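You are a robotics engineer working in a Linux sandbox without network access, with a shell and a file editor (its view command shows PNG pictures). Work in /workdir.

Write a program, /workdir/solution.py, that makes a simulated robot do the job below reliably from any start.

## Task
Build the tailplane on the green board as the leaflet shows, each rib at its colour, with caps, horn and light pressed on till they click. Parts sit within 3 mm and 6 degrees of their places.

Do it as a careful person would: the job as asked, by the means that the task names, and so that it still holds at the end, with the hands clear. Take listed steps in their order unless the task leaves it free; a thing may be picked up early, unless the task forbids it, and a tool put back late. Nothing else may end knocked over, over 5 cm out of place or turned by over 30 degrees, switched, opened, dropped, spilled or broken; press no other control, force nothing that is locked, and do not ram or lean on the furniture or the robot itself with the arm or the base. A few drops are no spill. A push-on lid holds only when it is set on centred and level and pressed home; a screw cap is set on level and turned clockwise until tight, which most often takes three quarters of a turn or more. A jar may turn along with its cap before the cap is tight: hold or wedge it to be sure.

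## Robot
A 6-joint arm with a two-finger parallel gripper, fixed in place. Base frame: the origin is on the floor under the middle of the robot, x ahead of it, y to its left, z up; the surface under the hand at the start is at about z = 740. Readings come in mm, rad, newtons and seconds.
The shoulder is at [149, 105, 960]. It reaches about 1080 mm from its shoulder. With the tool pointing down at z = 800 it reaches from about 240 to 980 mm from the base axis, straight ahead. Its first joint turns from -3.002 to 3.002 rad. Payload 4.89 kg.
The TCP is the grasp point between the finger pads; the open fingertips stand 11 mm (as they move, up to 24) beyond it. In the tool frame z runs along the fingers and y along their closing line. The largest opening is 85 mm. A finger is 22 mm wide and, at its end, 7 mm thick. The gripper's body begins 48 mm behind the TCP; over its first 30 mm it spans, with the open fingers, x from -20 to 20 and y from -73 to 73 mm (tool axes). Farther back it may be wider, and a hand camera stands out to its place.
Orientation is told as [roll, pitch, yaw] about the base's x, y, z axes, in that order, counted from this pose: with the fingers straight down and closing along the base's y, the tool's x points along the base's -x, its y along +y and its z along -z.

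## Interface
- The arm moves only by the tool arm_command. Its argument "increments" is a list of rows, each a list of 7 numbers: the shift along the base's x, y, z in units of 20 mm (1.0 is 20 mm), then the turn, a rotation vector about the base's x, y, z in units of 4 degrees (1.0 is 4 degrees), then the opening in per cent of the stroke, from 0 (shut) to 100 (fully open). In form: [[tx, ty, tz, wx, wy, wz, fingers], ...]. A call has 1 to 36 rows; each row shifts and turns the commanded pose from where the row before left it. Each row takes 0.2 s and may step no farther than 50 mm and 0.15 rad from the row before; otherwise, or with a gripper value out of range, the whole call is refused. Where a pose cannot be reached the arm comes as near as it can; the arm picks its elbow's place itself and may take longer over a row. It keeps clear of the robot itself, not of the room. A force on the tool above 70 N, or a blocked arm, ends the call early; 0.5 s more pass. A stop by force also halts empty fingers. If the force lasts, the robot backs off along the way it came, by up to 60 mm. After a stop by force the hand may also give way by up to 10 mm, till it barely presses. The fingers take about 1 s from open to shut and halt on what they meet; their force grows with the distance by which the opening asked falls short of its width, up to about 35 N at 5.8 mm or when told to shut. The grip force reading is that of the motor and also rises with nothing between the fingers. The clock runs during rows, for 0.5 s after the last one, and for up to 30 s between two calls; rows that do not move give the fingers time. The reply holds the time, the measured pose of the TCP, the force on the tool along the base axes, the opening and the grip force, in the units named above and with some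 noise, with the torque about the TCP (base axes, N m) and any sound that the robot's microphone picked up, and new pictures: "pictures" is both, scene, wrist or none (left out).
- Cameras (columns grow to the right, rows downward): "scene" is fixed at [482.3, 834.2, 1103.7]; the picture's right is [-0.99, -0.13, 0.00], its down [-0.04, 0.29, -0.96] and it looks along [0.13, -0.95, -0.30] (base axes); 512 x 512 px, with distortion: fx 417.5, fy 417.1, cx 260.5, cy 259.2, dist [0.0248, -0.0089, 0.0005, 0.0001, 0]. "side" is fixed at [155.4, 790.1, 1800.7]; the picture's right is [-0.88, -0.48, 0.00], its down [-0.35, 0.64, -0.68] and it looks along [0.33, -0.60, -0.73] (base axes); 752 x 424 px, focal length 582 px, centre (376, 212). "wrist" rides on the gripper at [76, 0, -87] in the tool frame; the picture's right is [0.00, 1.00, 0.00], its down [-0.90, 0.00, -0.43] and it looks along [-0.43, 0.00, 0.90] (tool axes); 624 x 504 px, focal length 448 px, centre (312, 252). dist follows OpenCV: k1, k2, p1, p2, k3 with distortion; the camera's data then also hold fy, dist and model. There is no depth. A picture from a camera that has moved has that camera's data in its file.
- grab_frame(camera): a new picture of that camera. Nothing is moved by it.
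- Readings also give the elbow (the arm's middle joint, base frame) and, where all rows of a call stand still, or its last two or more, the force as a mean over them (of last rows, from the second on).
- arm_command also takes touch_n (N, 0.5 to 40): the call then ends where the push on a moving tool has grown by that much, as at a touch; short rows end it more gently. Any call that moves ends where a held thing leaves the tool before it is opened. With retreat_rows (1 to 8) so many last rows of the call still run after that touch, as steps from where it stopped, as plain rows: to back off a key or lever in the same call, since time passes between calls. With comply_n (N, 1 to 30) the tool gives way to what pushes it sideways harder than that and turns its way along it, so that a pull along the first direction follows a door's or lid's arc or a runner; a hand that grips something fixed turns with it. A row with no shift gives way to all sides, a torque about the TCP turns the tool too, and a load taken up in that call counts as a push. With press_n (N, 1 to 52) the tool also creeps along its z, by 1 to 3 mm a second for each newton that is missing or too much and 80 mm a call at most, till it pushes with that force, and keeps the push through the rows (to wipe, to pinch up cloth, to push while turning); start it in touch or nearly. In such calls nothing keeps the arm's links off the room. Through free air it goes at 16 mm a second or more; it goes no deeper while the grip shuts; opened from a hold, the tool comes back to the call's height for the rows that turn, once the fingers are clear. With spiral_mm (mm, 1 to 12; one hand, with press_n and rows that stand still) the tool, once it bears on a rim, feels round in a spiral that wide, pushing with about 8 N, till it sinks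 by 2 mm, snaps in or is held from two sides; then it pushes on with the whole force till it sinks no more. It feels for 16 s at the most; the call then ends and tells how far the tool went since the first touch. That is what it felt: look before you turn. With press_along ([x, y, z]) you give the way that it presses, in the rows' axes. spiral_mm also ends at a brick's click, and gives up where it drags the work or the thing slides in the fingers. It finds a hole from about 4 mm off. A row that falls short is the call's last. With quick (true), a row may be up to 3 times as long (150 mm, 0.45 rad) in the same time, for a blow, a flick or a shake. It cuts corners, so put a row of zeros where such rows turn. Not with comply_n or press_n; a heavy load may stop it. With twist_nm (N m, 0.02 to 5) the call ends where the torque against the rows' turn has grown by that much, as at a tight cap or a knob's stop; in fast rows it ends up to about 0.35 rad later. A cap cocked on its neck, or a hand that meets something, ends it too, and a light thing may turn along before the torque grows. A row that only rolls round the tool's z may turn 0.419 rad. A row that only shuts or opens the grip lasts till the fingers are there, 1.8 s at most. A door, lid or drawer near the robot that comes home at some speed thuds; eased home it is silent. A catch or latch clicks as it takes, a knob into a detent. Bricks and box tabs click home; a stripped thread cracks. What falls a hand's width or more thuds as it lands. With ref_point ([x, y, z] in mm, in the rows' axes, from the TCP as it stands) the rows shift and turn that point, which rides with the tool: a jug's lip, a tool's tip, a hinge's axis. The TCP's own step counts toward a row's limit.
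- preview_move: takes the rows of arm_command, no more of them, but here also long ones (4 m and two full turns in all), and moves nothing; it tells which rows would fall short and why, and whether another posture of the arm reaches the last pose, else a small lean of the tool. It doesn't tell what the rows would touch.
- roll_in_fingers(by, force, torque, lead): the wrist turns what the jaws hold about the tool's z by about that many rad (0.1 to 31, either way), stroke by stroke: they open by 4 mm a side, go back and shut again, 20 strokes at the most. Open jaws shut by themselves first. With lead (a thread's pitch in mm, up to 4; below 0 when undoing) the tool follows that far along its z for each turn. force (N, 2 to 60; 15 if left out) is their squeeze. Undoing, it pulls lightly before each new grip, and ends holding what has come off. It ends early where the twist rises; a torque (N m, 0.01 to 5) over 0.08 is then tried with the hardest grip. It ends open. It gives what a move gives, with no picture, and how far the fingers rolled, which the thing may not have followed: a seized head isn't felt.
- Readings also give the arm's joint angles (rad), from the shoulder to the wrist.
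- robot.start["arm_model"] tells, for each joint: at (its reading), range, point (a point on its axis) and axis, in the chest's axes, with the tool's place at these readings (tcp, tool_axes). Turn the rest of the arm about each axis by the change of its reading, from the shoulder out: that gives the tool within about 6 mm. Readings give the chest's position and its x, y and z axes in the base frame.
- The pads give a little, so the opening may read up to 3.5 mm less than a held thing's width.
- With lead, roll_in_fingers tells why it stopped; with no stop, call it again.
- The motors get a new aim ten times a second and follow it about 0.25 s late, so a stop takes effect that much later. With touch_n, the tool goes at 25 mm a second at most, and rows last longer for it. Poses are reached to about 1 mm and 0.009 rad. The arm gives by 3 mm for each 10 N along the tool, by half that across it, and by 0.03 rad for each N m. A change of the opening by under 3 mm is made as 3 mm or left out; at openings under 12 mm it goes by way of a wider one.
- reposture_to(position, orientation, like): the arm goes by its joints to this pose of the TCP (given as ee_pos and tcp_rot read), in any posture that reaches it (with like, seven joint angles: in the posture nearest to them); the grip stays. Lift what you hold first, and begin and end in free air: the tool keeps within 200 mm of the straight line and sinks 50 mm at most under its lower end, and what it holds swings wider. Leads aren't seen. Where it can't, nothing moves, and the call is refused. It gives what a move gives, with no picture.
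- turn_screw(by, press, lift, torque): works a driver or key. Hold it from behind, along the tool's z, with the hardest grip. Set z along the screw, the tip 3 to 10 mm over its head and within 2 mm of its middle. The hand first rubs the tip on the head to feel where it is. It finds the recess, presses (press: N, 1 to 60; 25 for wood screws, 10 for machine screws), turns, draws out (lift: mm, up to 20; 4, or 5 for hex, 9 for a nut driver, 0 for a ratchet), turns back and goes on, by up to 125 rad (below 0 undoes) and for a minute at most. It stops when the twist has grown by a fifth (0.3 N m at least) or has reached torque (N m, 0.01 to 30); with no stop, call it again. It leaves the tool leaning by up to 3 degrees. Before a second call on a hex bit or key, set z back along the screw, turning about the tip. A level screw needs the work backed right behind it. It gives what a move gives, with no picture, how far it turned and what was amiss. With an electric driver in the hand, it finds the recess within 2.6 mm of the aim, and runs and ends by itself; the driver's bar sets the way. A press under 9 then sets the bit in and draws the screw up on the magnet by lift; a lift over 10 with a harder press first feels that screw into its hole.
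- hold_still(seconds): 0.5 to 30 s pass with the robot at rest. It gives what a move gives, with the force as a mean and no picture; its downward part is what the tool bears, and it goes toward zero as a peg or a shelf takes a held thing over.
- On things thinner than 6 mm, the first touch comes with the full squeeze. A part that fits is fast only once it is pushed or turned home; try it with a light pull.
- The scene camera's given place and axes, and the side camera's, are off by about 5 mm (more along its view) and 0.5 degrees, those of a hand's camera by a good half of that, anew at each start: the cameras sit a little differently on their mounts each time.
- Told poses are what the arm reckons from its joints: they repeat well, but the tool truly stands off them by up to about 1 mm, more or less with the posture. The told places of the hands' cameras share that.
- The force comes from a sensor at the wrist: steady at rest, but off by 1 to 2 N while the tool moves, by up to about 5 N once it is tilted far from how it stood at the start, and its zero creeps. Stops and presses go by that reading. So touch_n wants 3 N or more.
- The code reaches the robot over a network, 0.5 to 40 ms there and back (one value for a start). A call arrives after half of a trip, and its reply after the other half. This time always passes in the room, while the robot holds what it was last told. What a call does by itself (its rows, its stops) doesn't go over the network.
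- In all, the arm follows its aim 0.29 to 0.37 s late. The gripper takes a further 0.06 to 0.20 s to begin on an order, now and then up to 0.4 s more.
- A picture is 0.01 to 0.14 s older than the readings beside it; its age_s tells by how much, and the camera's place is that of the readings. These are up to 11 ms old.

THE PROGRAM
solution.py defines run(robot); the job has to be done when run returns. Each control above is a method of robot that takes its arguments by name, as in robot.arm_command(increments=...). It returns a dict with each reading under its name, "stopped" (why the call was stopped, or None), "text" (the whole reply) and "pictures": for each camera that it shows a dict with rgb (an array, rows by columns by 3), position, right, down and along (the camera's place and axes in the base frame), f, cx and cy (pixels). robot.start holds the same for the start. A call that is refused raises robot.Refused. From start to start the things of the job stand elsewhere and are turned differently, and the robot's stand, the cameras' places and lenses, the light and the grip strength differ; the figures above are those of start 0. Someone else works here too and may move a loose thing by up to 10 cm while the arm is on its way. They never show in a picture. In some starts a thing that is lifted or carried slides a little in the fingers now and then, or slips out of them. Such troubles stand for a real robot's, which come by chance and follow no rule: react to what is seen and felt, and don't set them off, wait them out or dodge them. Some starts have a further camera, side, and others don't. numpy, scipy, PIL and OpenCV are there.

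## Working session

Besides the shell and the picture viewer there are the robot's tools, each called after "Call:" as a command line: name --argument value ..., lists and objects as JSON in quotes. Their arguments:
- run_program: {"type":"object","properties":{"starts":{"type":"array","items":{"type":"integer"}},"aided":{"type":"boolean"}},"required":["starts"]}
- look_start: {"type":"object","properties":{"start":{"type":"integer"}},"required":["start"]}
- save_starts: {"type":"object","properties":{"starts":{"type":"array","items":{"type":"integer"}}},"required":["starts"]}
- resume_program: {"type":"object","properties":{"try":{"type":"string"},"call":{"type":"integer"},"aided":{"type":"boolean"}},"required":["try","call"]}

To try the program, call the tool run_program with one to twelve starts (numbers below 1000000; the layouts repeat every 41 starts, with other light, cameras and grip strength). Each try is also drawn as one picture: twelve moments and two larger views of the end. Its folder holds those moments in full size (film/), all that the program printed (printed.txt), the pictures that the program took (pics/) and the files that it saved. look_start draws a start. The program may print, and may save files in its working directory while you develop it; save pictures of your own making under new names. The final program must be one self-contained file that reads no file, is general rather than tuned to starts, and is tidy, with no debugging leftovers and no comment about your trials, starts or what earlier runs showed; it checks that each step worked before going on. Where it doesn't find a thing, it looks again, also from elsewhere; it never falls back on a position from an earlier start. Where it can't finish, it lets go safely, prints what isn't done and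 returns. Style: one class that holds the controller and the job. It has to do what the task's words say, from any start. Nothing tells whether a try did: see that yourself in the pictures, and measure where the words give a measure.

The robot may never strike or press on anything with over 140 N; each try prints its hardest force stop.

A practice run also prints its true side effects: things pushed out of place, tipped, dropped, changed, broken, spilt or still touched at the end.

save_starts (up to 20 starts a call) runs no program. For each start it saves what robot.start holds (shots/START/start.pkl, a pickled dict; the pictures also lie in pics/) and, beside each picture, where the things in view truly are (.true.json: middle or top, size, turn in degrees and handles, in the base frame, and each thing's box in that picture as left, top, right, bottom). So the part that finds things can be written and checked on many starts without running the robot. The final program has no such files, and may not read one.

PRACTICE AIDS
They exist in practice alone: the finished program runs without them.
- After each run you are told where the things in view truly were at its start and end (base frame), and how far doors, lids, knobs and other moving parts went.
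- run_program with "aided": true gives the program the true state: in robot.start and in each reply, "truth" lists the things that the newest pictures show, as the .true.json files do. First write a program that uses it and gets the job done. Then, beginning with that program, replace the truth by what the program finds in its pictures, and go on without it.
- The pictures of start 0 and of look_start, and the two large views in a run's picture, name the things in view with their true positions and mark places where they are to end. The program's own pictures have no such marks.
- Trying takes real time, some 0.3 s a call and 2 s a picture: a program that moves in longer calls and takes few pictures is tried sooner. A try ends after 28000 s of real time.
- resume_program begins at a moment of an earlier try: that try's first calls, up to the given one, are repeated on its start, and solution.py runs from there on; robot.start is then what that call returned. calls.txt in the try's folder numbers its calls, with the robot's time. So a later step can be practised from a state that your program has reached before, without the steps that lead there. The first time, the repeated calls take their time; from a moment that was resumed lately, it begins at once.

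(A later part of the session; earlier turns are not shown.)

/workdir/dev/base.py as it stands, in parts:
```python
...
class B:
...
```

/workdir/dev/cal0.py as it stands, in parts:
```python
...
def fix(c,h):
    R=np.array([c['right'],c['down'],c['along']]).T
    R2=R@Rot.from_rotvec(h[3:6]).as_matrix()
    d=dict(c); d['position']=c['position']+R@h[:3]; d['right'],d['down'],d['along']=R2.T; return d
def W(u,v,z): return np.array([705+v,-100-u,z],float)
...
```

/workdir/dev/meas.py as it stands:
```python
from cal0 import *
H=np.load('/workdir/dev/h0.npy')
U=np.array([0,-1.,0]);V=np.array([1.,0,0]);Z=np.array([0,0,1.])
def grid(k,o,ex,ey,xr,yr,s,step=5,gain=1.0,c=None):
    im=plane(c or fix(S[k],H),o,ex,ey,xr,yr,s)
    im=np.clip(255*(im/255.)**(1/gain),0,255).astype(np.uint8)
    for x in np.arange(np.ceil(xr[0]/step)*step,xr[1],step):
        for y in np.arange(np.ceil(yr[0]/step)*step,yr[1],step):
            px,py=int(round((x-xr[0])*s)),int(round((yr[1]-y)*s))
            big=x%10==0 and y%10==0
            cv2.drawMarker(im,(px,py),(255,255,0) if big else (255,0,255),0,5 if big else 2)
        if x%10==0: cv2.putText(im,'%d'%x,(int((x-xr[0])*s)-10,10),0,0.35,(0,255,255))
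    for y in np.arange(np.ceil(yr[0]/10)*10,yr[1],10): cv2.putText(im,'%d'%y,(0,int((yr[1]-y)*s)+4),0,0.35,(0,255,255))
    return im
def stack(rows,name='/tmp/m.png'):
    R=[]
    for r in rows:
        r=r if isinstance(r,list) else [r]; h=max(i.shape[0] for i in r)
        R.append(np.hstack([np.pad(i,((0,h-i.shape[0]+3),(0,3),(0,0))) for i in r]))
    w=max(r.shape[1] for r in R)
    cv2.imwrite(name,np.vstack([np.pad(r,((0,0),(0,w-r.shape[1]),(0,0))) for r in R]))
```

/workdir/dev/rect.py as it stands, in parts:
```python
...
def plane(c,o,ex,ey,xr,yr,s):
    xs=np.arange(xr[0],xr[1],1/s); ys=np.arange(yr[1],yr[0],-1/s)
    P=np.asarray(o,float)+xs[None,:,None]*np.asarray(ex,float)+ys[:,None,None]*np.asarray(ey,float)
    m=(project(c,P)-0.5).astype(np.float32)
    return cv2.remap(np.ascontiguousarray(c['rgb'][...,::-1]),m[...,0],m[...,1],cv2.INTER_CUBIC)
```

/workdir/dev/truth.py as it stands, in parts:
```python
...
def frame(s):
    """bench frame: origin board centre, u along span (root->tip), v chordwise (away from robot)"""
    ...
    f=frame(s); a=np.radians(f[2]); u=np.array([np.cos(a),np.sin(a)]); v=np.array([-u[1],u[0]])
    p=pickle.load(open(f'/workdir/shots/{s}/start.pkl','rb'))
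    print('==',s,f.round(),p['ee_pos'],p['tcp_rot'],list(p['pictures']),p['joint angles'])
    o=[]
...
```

View /tmp/m.png

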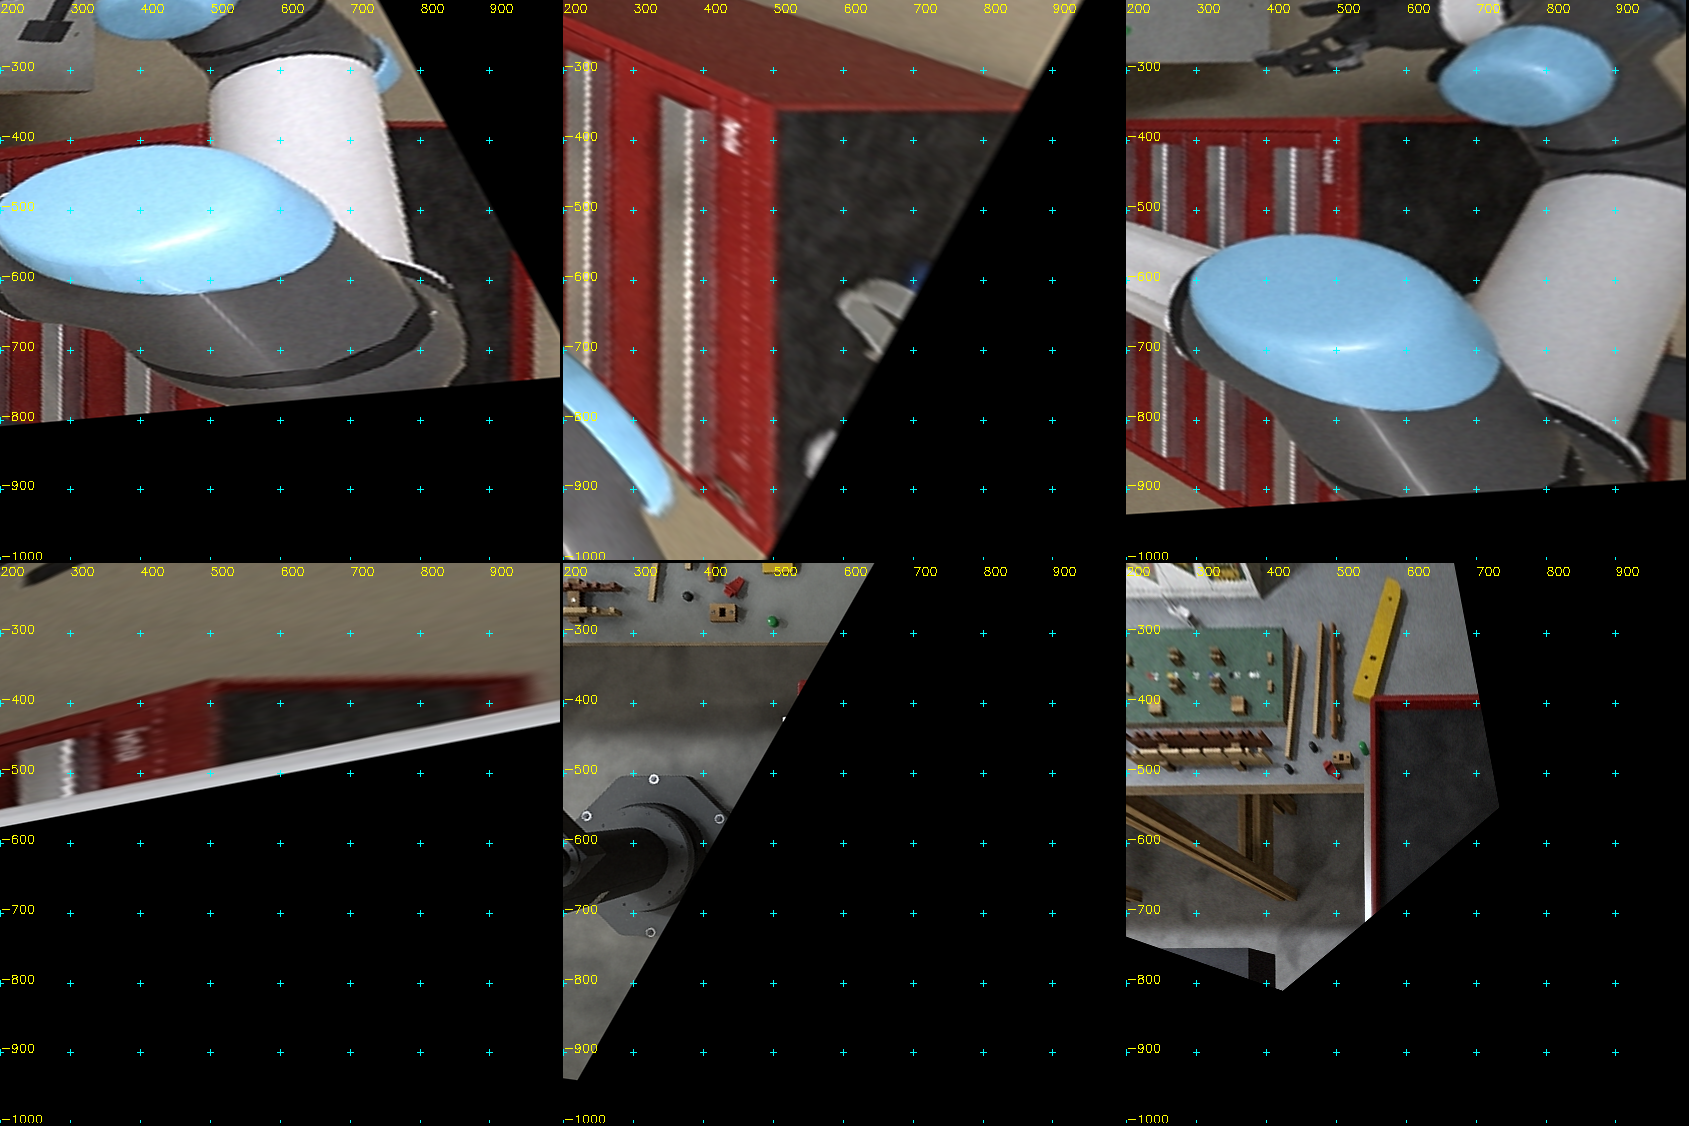

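```bash
cd /workdir/dev; python3 - <<'E'
from meas import *
from truth import frame
ims=[]
for s in (9,10,16,22,27,11,21,8,15):
    f=frame(s); a=np.radians(f[2]); u=np.array([np.cos(a),np.sin(a),0]); v=np.array([-u[1],u[0],0])
    p=pickle.load(open(f'/workdir/shots/{s}/start.pkl','rb'))
    c=p['pictures']['side']
    im=plane(c,[f[0],f[1],742],u,v,(-600,300),(-280,400),0.68)
    for x in range(-600,300,100):
        for y in range(-200,400,100):
            cv2.drawMarker(im,(int((x+600)*.68),int((400-y)*.68)),(255,255,0),0,5)
    cv2.putText(im,str(s),(5,20),0,0.7,(0,255,255),2)
    ims.append(im)
stack([ims[:3],ims[3:6],ims[6:]])
E
```

```text
(no output)
```

View /tmp/m.png

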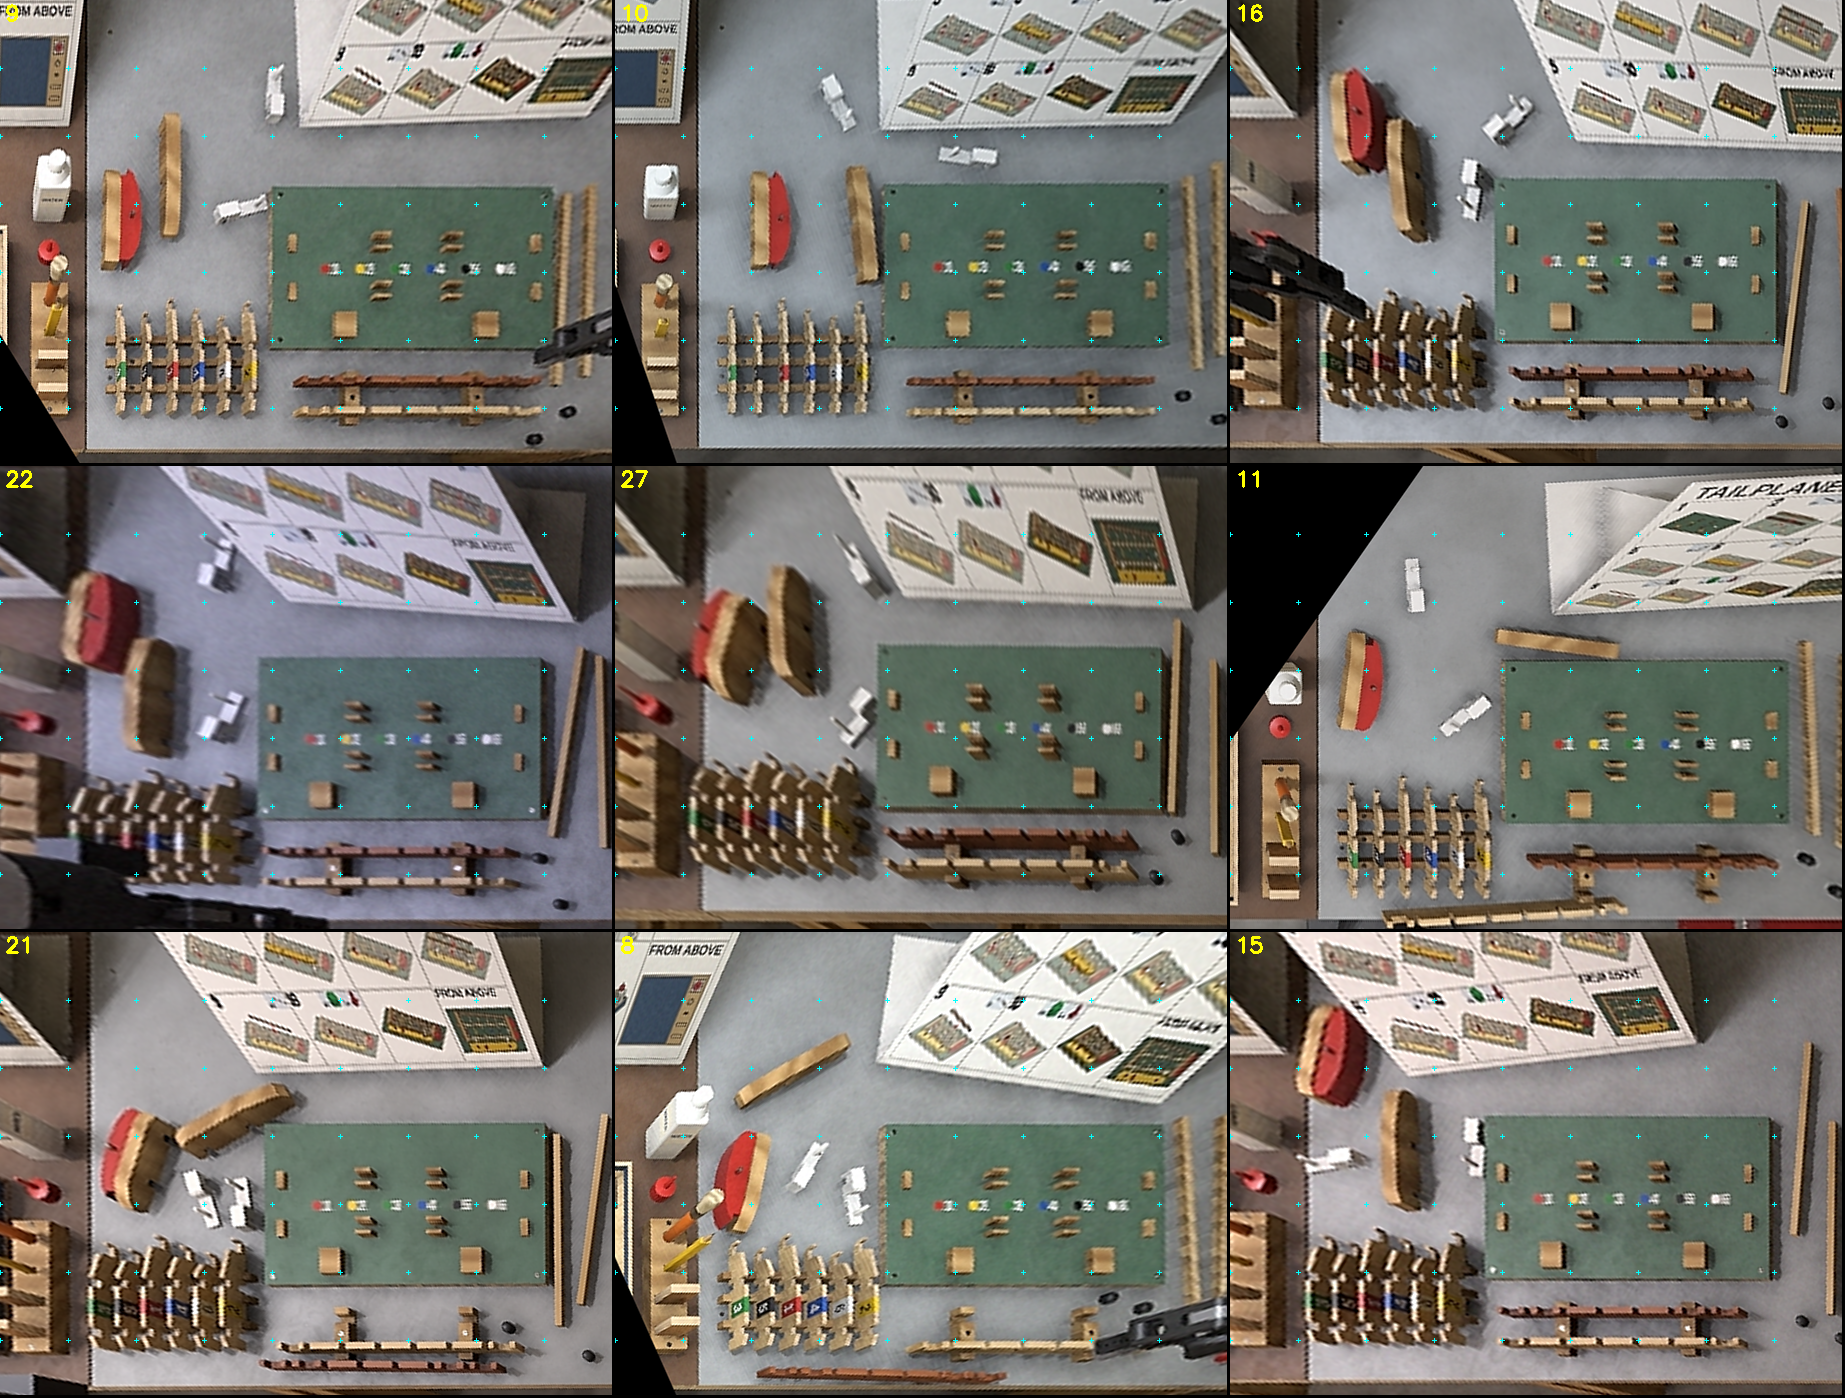

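```bash
mkdir -p /workdir/src; cd /workdir/src; cat > a_head.py <<'E'
"""Builds the tailplane on the green board, in the order of the leaflet.

Every part is a small solid model.  The models are matched to the pictures of the wrist camera
to find the parts, to measure how they sit in the fingers and to check that they are in place.
Lengths are in mm and poses are 4 x 4 matrices in the robot's base frame.  The jig frame has its
origin on the board between the dots: x runs from root to tip, y towards the nose, z up.
"""
import itertools
from dataclasses import dataclass, field

import cv2
import numpy as np
from scipy.spatial.transform import Rotation

X, Y, Z = np.eye(3)


# ---------------------------------------------------------------- poses

def turn(axis, degrees):
    return Rotation.from_rotvec(np.radians(degrees) * np.asarray(axis, float)).as_matrix()


def pose(xyz=(0, 0, 0), yaw=0.0, rot=None):
    out = np.eye(4)
    out[:3, :3] = turn(Z, yaw) if rot is None else rot
    out[:3, 3] = xyz
    return out


def inv(t):
    return pose(-t[:3, :3].T @ t[:3, 3], rot=t[:3, :3].T)


def apply(t, points):
    return np.asarray(points, float) @ t[:3, :3].T + t[:3, 3]


def shifted(t, by):
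    return pose(t[:3, 3] + by, rot=t[:3, :3])


def twist(x):
    """The pose for a shift x[:3] and a rotation vector x[3:] in degrees."""
    return pose(x[:3], rot=turn(x[3:6], 1.0))


def untwist(t):
    return np.r_[t[:3, 3], np.degrees(Rotation.from_matrix(t[:3, :3]).as_rotvec())]


def unit(v):
    return v / (np.linalg.norm(v, axis=-1, keepdims=True) + 1e-12)


def heading(v):
    return np.degrees(np.arctan2(v[1], v[0]))


def wrap(degrees):
    return (degrees + 180.0) % 360.0 - 180.0


def lean(t):
    """The angle between a tool's z and straight down."""
    return np.degrees(np.arccos(np.clip(-t[2, 2], -1, 1)))


E
cat > b_shapes.py <<'E'
# ---------------------------------------------------------------- solid models

# Typical sRGB colour of each material, where the bench top is a neutral grey.
PAINT = {
    "bench": (150, 150, 150), "board": (88, 125, 100), "wood": (200, 165, 115),
    "brown": (145, 85, 62), "orange": (190, 125, 78), "red": (200, 60, 58),
    "yellow": (215, 178, 50), "green": (55, 145, 70), "blue": (50, 90, 180),
    "black": (42, 42, 44), "white": (235, 235, 232), "steel": (130, 130, 130),
    "hole": (60, 55, 45),
}
MATERIALS = list(PAINT)


class Shape:
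    """Flat faces, with points along their edges for matching and on them for clearances."""

    def __init__(self, spacing=2.5):
        self.spacing = spacing
        self.faces = []
        self._edges = []

    def loft(self, rings, material, smooth=False):
        """A solid through rings of equally many corners."""
        rings = np.asarray(rings, float)
        count, n = rings.shape[:2]
        corners = rings.reshape(-1, 3)
        loops = [list(range(n))[::-1], list(range((count - 1) * n, count * n))]
        loops += [[k * n + i, k * n + (i + 1) % n, (k + 1) * n + (i + 1) % n, (k + 1) * n + i]
                  for k in range(count - 1) for i in range(n)]
        areas = [np.cross(corners[f], np.roll(corners[f], -1, 0)).sum(0) for f in loops]
        outward = np.sign(sum(a @ corners[f[0]] for a, f in zip(areas, loops)))
        sides = {}
        for loop, area in zip(loops, areas):
            normal = unit(area * outward)
            self.faces.append((corners[loop], normal, MATERIALS.index(material)))
            for pair in zip(loop, loop[1:] + loop[:1]):
                sides.setdefault(tuple(sorted(pair)), []).append(normal)
        for (a, b), (n1, n2) in sides.items():
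            self._edges.append((corners[a], corners[b], n1, n2, not smooth and n1 @ n2 < 0.9))
        return self

    def prism(self, outline, axis, low, high, material):
        """An outline in the two other axes, drawn out along an axis."""
        outline = np.asarray(outline, float)
        return self.loft([np.insert(outline, axis, at, axis=1) for at in (low, high)], material)

    def box(self, xs, ys, zs, material):
        outline = [(xs[0], ys[0]), (xs[1], ys[0]), (xs[1], ys[1]), (xs[0], ys[1])]
        return self.prism(outline, 2, *zs, material)

    def lathe(self, profile, material, centre=(0, 0), axis=2):
        """A round solid; the profile lists (radius, height)."""
        rings = [np.insert(circle(centre, radius), axis, at, axis=1) for radius, at in profile]
        return self.loft(rings, material, smooth=True)

    def mark(self, outline, axis, at, side, material):
        """A patch of colour on a face that looks along an axis."""
        corners = np.insert(np.asarray(outline, float), axis, at + 0.05 * side, axis=1)
        normal = np.eye(3)[axis] * side
        self.faces.append((corners, normal, MATERIALS.index(material)))
        self._edges += [(a, b, normal, normal, True)
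                        for a, b in zip(corners, np.roll(corners, -1, 0))]
        return self

    def done(self):
        rows = []
        for a, b, n1, n2, sharp in self._edges:
            length = np.linalg.norm(b - a)
            count = max(1, int(length / (0.8 * self.spacing)))
            rows += [np.r_[a + (b - a) * (i + 0.5) / count, unit(b - a), n1, n2, length / count, sharp]
                     for i in range(count)]
        rows = np.array(rows)
        self.points, self.tangents, self.side1, self.side2 = np.split(rows[:, :12], 4, axis=1)
        self.lengths, self.sharp = rows[:, 12], rows[:, 13] > 0
        self.corners = np.vstack([f[0] for f in self.faces])
        self.starts = np.cumsum([0] + [len(f[0]) for f in self.faces])
        self.normals = np.array([f[1] for f in self.faces])
        self.low, self.high = self.corners.min(0), self.corners.max(0)
        self.middle = (self.low + self.high) / 2
        skin = np.vstack([self.corners, self.points] + [self._cover(*f[:2]) for f in self.faces])
        cells = np.round(skin / (0.7 * self.spacing)).astype(int)
        self.skin = skin[np.unique(cells, axis=0, return_index=True)[1]]
        return self

    def _cover(self, corners, normal):
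        along = unit(corners[1] - corners[0])
        axes = np.array([along, np.cross(normal, along)])
        flat = (corners - corners[0]) @ axes.T / self.spacing
        low = flat.min(0)
        grid = np.zeros(np.ceil(flat.max(0) - low).astype(int)[::-1] + 1, np.uint8)
        cv2.fillPoly(grid, [np.round((flat - low) * 16).astype(np.int32)], 1, shift=4)
        inner = cv2.erode(grid, np.ones((3, 3)), borderValue=0)
        return corners[0] + (np.argwhere(inner)[:, ::-1] + low) * self.spacing @ axes


def circle(centre, radius, sides=24):
    angles = np.arange(sides) * 2 * np.pi / sides
    return np.asarray(centre) + radius * np.c_[np.cos(angles), np.sin(angles)]


def oblong(xs, ys):
    return [(xs[0], ys[0]), (xs[1], ys[0]), (xs[1], ys[1]), (xs[0], ys[1])]


def notch(centre, width, mouth, floor):
    """The corners of a chamfered notch, from left to right."""
    half, chamfer = width / 2, mouth + 3 * np.sign(floor - mouth)
    left = [(centre - half - 2, mouth), (centre - half, chamfer), (centre - half, floor)]
    return left + [(2 * centre - x, z) for x, z in left[::-1]]


BENCH_Z = -12.0
SPAR_Y = 35.0
RIB_X = [-127.5 + 51 * i for i in range(6)]
RIB_COLOURS = ["red", "yellow", "green", "blue", "black", "white"]
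RIB_NOSE = [97.3 - 5.2 * i for i in range(6)]
BLOCK_X, HINGE_X, HINGE_Y = 151.0, 102.0, -86.0
LAMP_PIN = (8.0, -28.0)
SOCKET = (-51.0, -2.0)
UNDERSIDE = [(-56, 0)] + notch(-SPAR_Y, 9.8, 0, 11) + notch(SPAR_Y, 9.8, 0, 11)


def spar_shape(material, hinged):
    cuts = [(x, 6.8, 17) for x in RIB_X] + [(s * BLOCK_X, 20.8, 17) for s in (-1, 1)]
    cuts += [(s * HINGE_X, 18.8, 18) for s in (-1, 1) if hinged]
    top = [p for x, width, floor in sorted(cuts) for p in notch(x, width, 28, floor)]
    outline = [(-170, 0), (-170, 28)] + top + [(170, 28), (170, 0)]
    return Shape().prism(outline, 1, -4.5, 4.5, material).done()


def rib_shape(nose, colour):
    top = [(-56, 28)] + notch(-SPAR_Y, 10.8, 34, 24) + notch(SPAR_Y, 10.8, 34, 24)
    top += [(nose + dx, z) for dx, z in ((-9, 24), (-6.5, 20), (-6.5, 8), (6.5, 8), (6.5, 14),
                                         (8.5, 17), (11.5, 17), (11.5, 6), (5.5, 0))]
    shape = Shape().prism(UNDERSIDE + top[::-1], 1, -3, 3, "wood")
    shape.mark(oblong((-11, 11), (-3, 3)), 2, 34, 1, colour)
    for side in (-1, 1):
        shape.mark(oblong((-11, 11), (6, 34)), 1, 3 * side, side, colour)
    return shape.done()


def block_shape(nose):
    top = [(nose - 6, 0), (nose, 8), (nose, 17), (nose - 9, 26), (50, 34), (-42, 34), (-56, 28)]
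    return Shape().prism(UNDERSIDE + top, 1, -10, 10, "wood")


def tip_shape():
    fairing = [(-56, -21), (-50, -30), (-32, -38), (-8, -41), (22, -40), (52, -35), (68, -28),
               (75.5, -21)]
    shape = block_shape(80.6).prism(fairing, 2, 0, 30, "red")
    shape.box((-54.5, 65.5), (-21, -10), (24, 30), "red")
    return shape.lathe([(3.5, 30), (3.5, 38), (2.2, 40)], "steel", LAMP_PIN).done()


def bracket_shape():
    outline = [(-65, 0)] + notch(0, 9.8, 0, 8)
    outline += [(11, 0), (11, 18), (-18, 18), (-21, 15), (-21, 6), (-65, 6)]
    shape = Shape().prism(outline, 1, -9, 9, "white")
    return shape.lathe([(3.5, 6), (3.5, 25), (2, 28)], "white", (HINGE_Y + SPAR_Y, 0)).done()


def elevator_shape():
    outline = [(-150, 23), (150, 23), (150, 8.5), (147, -5.5), (135, -16.5), (110, -22), (-150, -30)]
    shape = Shape().prism(outline, 2, 0, 12, "yellow")
    holes = [circle((s * HINGE_X, 0), 4.3) for s in (-1, 1)]
    holes.append(np.array(oblong((-5.4, 5.4), (-7.9, 7.9))) + SOCKET)
    for hole in holes:
        shape.mark(hole, 2, 12, 1, "hole").mark(hole, 2, 0, -1, "hole")
    return shape.done()


def dome_shape(radius, height, crown, material):
    arc = np.radians([0, 22, 45, 67, 84])
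    profile = [(radius * np.cos(a), height - crown + crown * np.sin(a)) for a in arc]
    return Shape(1.5).lathe([(radius, 0)] + profile, material).done()


def horn_shape():
    shape = Shape(1.5).box((-7.5, 7.5), (-5, 5), (-10, 0), "red")
    shape.box((-12, 12), (-9, 9), (0, 4), "red")
    return shape.prism([(-11, 4), (11, 4), (4.5, 30), (-4.5, 30)], 1, -3.5, 3.5, "red").done()


def board_shape():
    shape = Shape().box((-205, 205), (-117.5, 117.5), (BENCH_Z, 0), "wood")
    shape.mark(oblong((-205, 205), (-117.5, 117.5)), 2, 0, 1, "board")
    for x, colour in zip(RIB_X, RIB_COLOURS):
        shape.mark(circle((x, 0), 7.4), 2, 0.05, 1, colour)
    for sx in (-1, 1):
        shape.box((sx * HINGE_X - 15, sx * HINGE_X + 15), (-100.5, -64.5), (0, 10), "wood")
        for y in (-SPAR_Y, SPAR_Y):
            stop = [(sx * x, z) for x, z in ((170.4, 0), (182, 0), (182, 6), (172.4, 6), (170.4, 3))]
            shape.prism(stop, 1, y - 12, y + 12, "wood")
            for sy in (-1, 1):
                cleat = [(y + sy * d, z) for d, z in ((4.9, 0), (12, 0), (12, 14), (6.9, 14), (4.9, 11))]
                shape.prism(cleat, 0, sx * 51 - 11, sx * 51 + 11, "wood")
    return shape.done()


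RACK_X, RACK_Y, RACK_Z = [-243.0 - 37 * i for i in range(6)], -155.0, BENCH_Z + 4
STAND_Y = (-210.0, -166.0)
CRADLE = (331.0, -15.0)
HOLDER = (352.0, -210.0, 3.0)


def holders_shape():
    """The rib rack, the spar stands, the rod's cradles and the horn's holder."""
    shape = Shape()

    def comb(ends, slots, width, height):
        cuts = [p for c in sorted(slots) for p in ((c - width / 2, height), (c - width / 2, 4),
                                                   (c + width / 2, 4), (c + width / 2, height))]
        outline = [(ends[0], 0), (ends[0], height)] + cuts + [(ends[1], height), (ends[1], 0)]
        return np.array(outline) + (0, BENCH_Z)

    for y in (-19, 19, 53):
        shape.prism(comb((-444, -227), RACK_X, 7, 13), 1, RACK_Y + y - 5, RACK_Y + y + 5, "wood")
    for x in (-90, 90):
        shape.prism(comb((-226, -150), STAND_Y, 10, 13), 0, x - 10, x + 10, "wood")
    for y in (-95, 95):
        shape.prism(comb((CRADLE[0] - 13, CRADLE[0] + 13), CRADLE[:1], 13, 9), 1,
                    CRADLE[1] + y - 8, CRADLE[1] + y + 8, "wood")
    x, y, z = HOLDER
    shape.box((x - 22, x + 22), (y - 15, y + 15), (BENCH_Z, z), "wood")
    return shape.mark(oblong((x - 5.7, x + 5.7), (y - 8.2, y + 8.2)), 2, z, 1, "hole").done()


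def leaflet_shape():
    """A card that leans back on a folded foot; the origin is the middle of its lower edge."""
    return Shape(8).prism([(0, 0), (205, 260), (205, 0)], 0, -230, 230, "white").done()


def room_shape():
    """Room to keep out of: the tool chest and what stands on the next bench."""
    shape = Shape(12).box((510, 950), (-1000, -355), (0, 228), "red")
    shape.box((570, 950), (-1000, -540), (228, 300), "red")
    shape.box((-552, -502), (-215, -15), (BENCH_Z, 60), "wood")
    shape.box((-538, -516), (-105, -30), (60, 165), "wood")
    shape.box((-548, -502), (70, 130), (BENCH_Z, 105), "white")
    shape.box((-545, -507), (8, 48), (BENCH_Z, 45), "red")
    shape.box((-800, -570), (-230, 80), (BENCH_Z, 50), "wood")
    return shape.prism([(205, BENCH_Z), (410, 250), (410, BENCH_Z)], 0, -800, -485, "white").done()


E
cat > c_vision.py <<'E'
# ---------------------------------------------------------------- pictures

def tones(rgb):
    """Log brightness and two colour differences that shading leaves nearly unchanged."""
    r, g, b = np.moveaxis(np.asarray(rgb, np.float32), -1, 0)
    level = (r + g + b) / 3 + 12
    return np.stack([np.log(level), (r - g) / level, ((r + g) / 2 - b) / level], -1)


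TONES = tones(list(PAINT.values()))
BENCH, BLACK, WHITE, STEEL, HOLE = (MATERIALS.index(m) for m in
                                    ("bench", "black", "white", "steel", "hole"))
NOBODY, HAND, SELF = -1, -2, -3


class Canvas:
    """A depth picture of solid models, with the material and the owner of each pixel."""

    def __init__(self, view, base=None):
        self.view = view
        if base is None:
            self.nearness = np.zeros(view.size, np.float32)
            self.material = np.full(view.size, BENCH, np.int8)
            self.owner = np.full(view.size, NOBODY, np.int8)
        else:
            self.nearness, self.material, self.owner = (
                base.nearness.copy(), base.material.copy(), base.owner.copy())

    def draw(self, shape, place, owner):
        """Draws a shape whose pose in the camera's frame is place."""
        view, (height, width) = self.view, self.view.size
        corners = apply(place, shape.corners)
        normals = shape.normals @ place[:3, :3].T
        offsets = np.einsum("ij,ij->i", normals, corners[shape.starts[:-1]])
        pixels = view.pixels(corners)
        for i in np.flatnonzero(offsets < -1e-3):
            span = slice(shape.starts[i], shape.starts[i + 1])
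            outline = pixels[span]
            if corners[span, 2].min() < 15:
                outline = view.pixels(self._clip(corners[span], 15))
                if len(outline) < 3:
                    continue
            x0, y0 = np.maximum(np.floor(outline.min(0)), 0).astype(int)
            x1, y1 = np.minimum(np.ceil(outline.max(0)) + 1, (width, height)).astype(int)
            if x1 <= x0 or y1 <= y0:
                continue
            inside = np.zeros((y1 - y0, x1 - x0), np.uint8)
            cv2.fillPoly(inside, [np.round((outline - (x0, y0)) * 16).astype(np.int32)], 1, shift=4)
            a, b, c = normals[i] / offsets[i]
            nearness = np.minimum(a * view.xs[x0:x1] + b * view.ys[y0:y1, None] + c,
                                  1 / max(corners[span, 2].min(), 15))
            window = np.s_[y0:y1, x0:x1]
            front = (inside > 0) & (nearness > self.nearness[window])
            self.nearness[window][front] = nearness[front]
            self.material[window][front] = shape.faces[i][2]
            self.owner[window][front] = owner
        return self

    @staticmethod
    def _clip(corners, depth):
        kept = []
        for a, b in zip(corners, np.roll(corners, -1, 0)):
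            if a[2] >= depth:
                kept.append(a)
            if (a[2] >= depth) != (b[2] >= depth):
                kept.append(a + (b - a) * (depth - a[2]) / (b[2] - a[2]))
        return np.array(kept).reshape(-1, 3)


class View:
    """One picture with its camera; tool and opening are those of the hand at that moment."""

    def __init__(self, picture, tool=None, opening=None):
        self.rgb = picture["rgb"]
        self.size = self.rgb.shape[:2]
        self.focal = np.array([picture["f"], picture.get("fy", picture["f"])])
        self.centre = np.array([picture["cx"], picture["cy"]]) - 0.5
        self.xs = ((np.arange(self.size[1]) - self.centre[0]) / self.focal[0]).astype(np.float32)
        self.ys = ((np.arange(self.size[0]) - self.centre[1]) / self.focal[1]).astype(np.float32)
        if picture.get("dist") is not None:
            matrix = np.array([[self.focal[0], 0, self.centre[0]],
                               [0, self.focal[1], self.centre[1]], [0, 0, 1]])
            self.rgb = cv2.undistort(np.ascontiguousarray(self.rgb), matrix,
                                     np.asarray(picture["dist"], float))
        axes = np.array([picture[k] for k in ("right", "down", "along")], float).T
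        self.told = pose(picture["position"], rot=Rotation.from_matrix(axes).as_matrix())
        self.camera, self.tool, self.opening = self.told, tool, opening
        self.hand = np.zeros(self.size, bool)
        self.balance(np.ones(3))

    def balance(self, gains):
        self.tones = tones(self.rgb * np.asarray(gains, np.float32))
        self._slopes = {}

    def pixels(self, points):
        """The pixels of points that are given in the camera's frame."""
        return points[..., :2] / np.maximum(points[..., 2:], 1.0) * self.focal + self.centre

    def project(self, points):
        return self.pixels(apply(inv(self.camera), points))

    def ground(self, height):
        """Where the ray of each pixel meets a level plane."""
        rays = np.dstack([*np.meshgrid(self.xs, self.ys), np.ones(self.size)]) @ self.camera[:3, :3].T
        steps = (height - self.camera[2, 3]) / np.minimum(rays[..., 2:], -1e-3)
        return self.camera[:3, 3] + rays * steps

    def slopes(self, scale):
        """The tones' gradients along the columns and rows, as heights of steps."""
        if scale not in self._slopes:
            blurred = cv2.GaussianBlur(self.tones, (0, 0), 0.7 * scale)
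            gain = 1.75 * np.hypot(0.7 * scale, 0.9) / 8
            self._slopes[scale] = [cv2.Sobel(blurred, cv2.CV_32F, *d, scale=gain)
                                   for d in ((1, 0), (0, 1))]
        return self._slopes[scale]


def sample(image, pixels, border=0):
    maps = pixels.astype(np.float32)
    return cv2.remap(image, maps[..., 0], maps[..., 1], cv2.INTER_LINEAR, borderValue=border)


def ramp(value, zero, one):
    return np.clip((value - zero) / (one - zero), 0, 1)


class Outline:
    """The edge points of a shape that a view should show, and the step expected at each."""

    def __init__(self, view, shape, place, backdrop, most=500):
        self.view = view
        self.canvas = canvas = Canvas(view, backdrop).draw(shape, place, SELF)
        points = apply(place, shape.points)
        rays = unit(points)
        facing = [np.einsum("ij,ij->i", n @ place[:3, :3].T, rays) for n in (shape.side1, shape.side2)]
        rim = (facing[0] < 0) != (facing[1] < 0)
        crease = shape.sharp & (np.maximum(*facing) < 0)
        pixels = view.pixels(points)
        within = np.all((pixels > 5) & (pixels < np.array(view.size[::-1]) - 6), axis=1)
        ids = np.flatnonzero((rim | crease) & within & (points[:, 2] > 20))
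        col, row = np.round(pixels[ids]).astype(int).T
        farthest = cv2.erode(canvas.nearness, np.ones((3, 3)))[row, col]
        ids = ids[(farthest * (points[ids, 2] - 0.6) < 1) & ~view.hand[row, col]]
        along = view.pixels(points[ids] + 0.5 * shape.tangents[ids] @ place[:3, :3].T) - pixels[ids]
        extent = 2 * np.linalg.norm(along, axis=1) * shape.lengths[ids]
        if len(ids) > most:
            keep = np.random.default_rng(0).choice(len(ids), most, replace=False)
            ids, along, extent = ids[keep], along[keep], extent[keep] * len(ids) / most
        self.points = shape.points[ids]
        self.pixels = pixels[ids]
        self.along = unit(along)
        self.across = self.along[:, ::-1] * (1, -1)
        ahead, behind = (canvas.material[tuple(np.round(self.pixels + s * self.across).astype(int).T[::-1])]
                         for s in (2.0, -2.0))
        step = TONES[ahead] - TONES[behind]
        strength = np.linalg.norm(step[:, 1:], axis=1)
        self.coloured = ramp(strength, 0.1, 0.25) * (ahead != HOLE) * (behind != HOLE)
        self.colour_step = unit(step[:, 1:])
        dark = np.isin(ahead, (BLACK, HOLE)) != np.isin(behind, (BLACK, HOLE))
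        self.bright_step = np.sign(step[:, 0]) * dark
        self.distinct = (ahead != behind)
        self.weights = np.minimum(extent, 30) * np.where(self.distinct, 1.0, 0.35)

    def response(self, offsets, scale):
        """How much the picture looks like each edge at the given offsets from it."""
        gx, gy = (sample(g, self.pixels[:, None] + offsets) for g in self.view.slopes(scale))
        slope = gx * self.across[:, None, :1] + gy * self.across[:, None, 1:]
        colour = np.maximum(np.einsum("ijk,ik->ij", slope[..., 1:], self.colour_step), 0)
        sign = self.bright_step[:, None]
        bright = np.where(sign == 0, np.abs(slope[..., 0]), np.maximum(slope[..., 0] * sign, 0))
        share = self.coloured[:, None]
        return share * colour * 2.0 + (1 - 0.8 * share) * bright

    def measure(self, reach):
        """The offset of the likeliest edge across each point, and how strong that edge is."""
        steps = np.arange(-reach - 0.5, reach + 0.51, 0.5)
        line = steps[None, :, None] * self.across[:, None]
        profile = np.mean([self.response(line + s * self.along[:, None], 1) for s in (-1, 0, 1)], 0)
        left, mid, right = profile[:, :-2], profile[:, 1:-1], profile[:, 2:]
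        peaks = (mid >= left) & (mid > right)
        merit = peaks * mid / (mid + 0.15) * np.exp(-0.5 * (steps[1:-1] / (0.6 * reach)) ** 2)
        best = np.arange(len(profile)), merit.argmax(1)
        bend = np.minimum(left[best] - 2 * mid[best] + right[best], -1e-6)
        fine = np.clip(0.5 * (left[best] - right[best]) / bend, -1, 1)
        return steps[1:-1][best[1]] + 0.5 * fine, ramp(mid[best], 0.02, 0.12) * peaks[best]


@dataclass
class Match:
    """Fitted parameters, their uncertainty, and the share of the edges that the pictures bear out."""
    x: np.ndarray
    spread: np.ndarray
    support: float
    extent: float
    outlines: list


def align(shape, scenes, place, sigma, search=None, start=None, rounds=3):
    """Fits the parameters x of a shape's pose to the edges in some views.

    scenes lists (view, canvas of everything else); place(x, view) is the shape's pose in the
    camera's frame; sigma is how far each parameter may be expected from zero; search maps up to
    three parameters to the range that is combed through first.
    """
    sigma = np.asarray(sigma, float)
    x = np.zeros(len(sigma)) if start is None else np.array(start, float)

    def trace(most):
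        found = [Outline(view, shape, place(x, view), backdrop, most) for view, backdrop in scenes]
        return [o for o in found if len(o.points) > 3]

    def motion(outline):
        """The pixels of an outline at x and their derivatives."""
        at = [outline.view.pixels(apply(place(x + d, outline.view), outline.points))
              for d in np.vstack([np.zeros(len(x)), 0.01 * np.eye(len(x))])]
        return at[0], np.stack([(p - at[0]) / 0.01 for p in at[1:]], -1)

    keys, ranges = list(search or {}), np.array(list((search or {}).values()), float)
    while keys:
        outlines = trace(400 // len(scenes))
        if not outlines:
            break
        slopes = [motion(o)[1][..., keys] for o in outlines]
        rates = np.percentile(np.linalg.norm(np.vstack(slopes), axis=1), 85, axis=0) + 1e-6
        scale = int(2 ** np.clip(np.ceil(np.log2((rates * ranges).max() / 9)), 0, 3))
        counts = np.clip(np.ceil(rates * ranges / scale), 1, 12).astype(int)
        trials = np.array(list(itertools.product(
            *[np.linspace(-r, r, 2 * n + 1) for r, n in zip(ranges, counts)])), np.float32)
        cells = np.mgrid[-16:17, -16:17].reshape(2, -1).T[:, ::-1]
        score = np.zeros(len(trials))
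        for outline, slope in zip(outlines, slopes):
            patch = outline.response(scale * cells[None], scale)
            patch = patch / (patch + 0.2)
            moves = np.clip(np.rint(slope.astype(np.float32) @ trials.T / scale), -16, 16).astype(int) + 16
            score += outline.weights @ np.take_along_axis(patch, moves[:, 1] * 33 + moves[:, 0], 1)
        x[keys] += trials[np.argmax(score * (1 - 0.01 * np.square(trials / ranges).sum(1)))]
        if scale == 1:
            break
        ranges = np.minimum(ranges, 2.0 * ranges / counts)

    spread, support, extent, outlines = sigma, 0.0, 0.0, []
    for reach in [3.0] * (rounds - 2) + [2.0, 1.5]:
        outlines = trace(500)
        if not outlines:
            break
        offsets, strength = map(np.concatenate, zip(*[o.measure(reach) for o in outlines]))
        slope = np.vstack([np.einsum("ij,ijk->ik", o.across, motion(o)[1]) for o in outlines])
        weights = np.concatenate([o.weights for o in outlines])
        step = np.zeros(len(x))
        for _ in range(6):
            miss = offsets - slope @ step
            trust = 0.1 * weights * strength / (1 + (miss / (0.4 * reach)) ** 2) ** 2
            normal = slope.T @ (slope * trust[:, None]) + np.diag(sigma ** -2)
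            step = np.linalg.solve(normal, slope.T @ (trust * offsets) - x / sigma ** 2)
        x = x + step
        spread, extent = np.sqrt(np.diag(np.linalg.inv(normal))), weights.sum()
        support = weights @ (strength * ramp(np.abs(miss), 1.4, 0.7)) / extent
    return Match(x, spread, support, extent, outlines)


E
cd /workdir/dev; cat > lib.py <<'E'
import glob,pickle,time
exec(''.join(open(f).read() for f in sorted(glob.glob('/workdir/src/*.py'))))
def overlay(view,items,zoom=2,crop=True,gain=1.3,pad=25):
    im=np.clip(255*(view.rgb[...,::-1]/255.)**(1/gain),0,255).astype(np.uint8)
    im=cv2.resize(im,None,fx=zoom,fy=zoom,interpolation=cv2.INTER_CUBIC); allp=[]
    for o in items:
        for p,d in zip(o.pixels,o.distinct):
            q=(p+0.5)*zoom-0.5; allp.append(q)
            cv2.circle(im,tuple(np.round(q*16).astype(int).tolist()),12,(255,0,255) if d else (255,128,0),-1,cv2.LINE_AA,4)
    if crop and allp:
        a=np.maximum(np.min(allp,0)-pad,0).astype(int); b=(np.max(allp,0)+pad).astype(int); im=im[a[1]:b[1],a[0]:b[0]]
    return im[::-1,::-1].copy()
def sheet(ims,width=1800,name='/tmp/m.png'):
    rows=[[]]
    for i in ims:
        if rows[-1] and sum(j.shape[1]+3 for j in rows[-1])+i.shape[1]>width: rows.append([])
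        rows[-1].append(i)
    R=[]
    for r in rows:
        h=max(i.shape[0] for i in r); R.append(np.hstack([np.pad(i,((0,h-i.shape[0]+3),(0,3),(0,0))) for i in r]))
    w=max(r.shape[1] for r in R)
    cv2.imwrite(name,np.vstack([np.pad(r,((0,0),(0,w-r.shape[1]),(0,0))) for r in R]))
np.set_printoptions(precision=2,suppress=True,linewidth=150)
E
cat > t1.py <<'E'
from lib import *
S=pickle.load(open('/workdir/runs/005_start0/shots.pkl','rb'))+pickle.load(open('/workdir/runs/004_start0/shots.pkl','rb'))[:14]
h=np.load('h0.npy'); h[3:]=np.degrees(h[3:])
def V(k):
    v=View(S[k]); v.camera=v.told@twist(h); v.hand[320:,:165]=True; v.hand[320:,460:]=True; return v
jig=pose((705,-100,752),-90)
def fit(shape,T,ks,sig=(3,3,.01,.01,.01,3),search={0:3,1:3,5:2},others=()):
    sc=[]
    for k in ks:
        v=V(k); c=Canvas(v)
        for s,t in others: c.draw(s,inv(v.camera)@t,1)
        sc.append((v,c))
    t0=time.time()
    m=align(shape,sc,lambda x,v:inv(v.camera)@T@twist(x),sig,search)
    T2=T@twist(m.x); d=untwist(inv(jig)@T2)
    print(d,'sup %.2f'%m.support,m.spread,'%.2fs'%(time.time()-t0))
    return T2,[Outline(v,shape,inv(v.camera)@T2,c,3000) for v,c in sc]
if __name__=='__main__':
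    t0=time.time(); B=board_shape(); Hs=holders_shape(); print(time.time()-t0,len(B.skin),len(B.points))
    ims=[]
    T,o=fit(B,jig,[0,1,2,44,45,46,47,48,49]); ims+=[overlay(o[k].view,[o[k]],1.4) for k in (3,8)]
    for k in (14,3,27):
        v=V(k); ims.append(overlay(v,[Outline(v,Hs,inv(v.camera)@jig,Canvas(v),3000)],1.4))
    v=V(28); ims.append(overlay(v,[Outline(v,Hs,inv(v.camera)@jig,Canvas(v),3000)],1.4))
    sheet(ims)
E
python3 t1.py
```

```text
0.1785142421722412 36449 3484
[-0.21 -0.11 -0.   -0.    0.   -0.02] sup 0.54 [0.02 0.02 0.01 0.01 0.01 0.01] 0.58s
```

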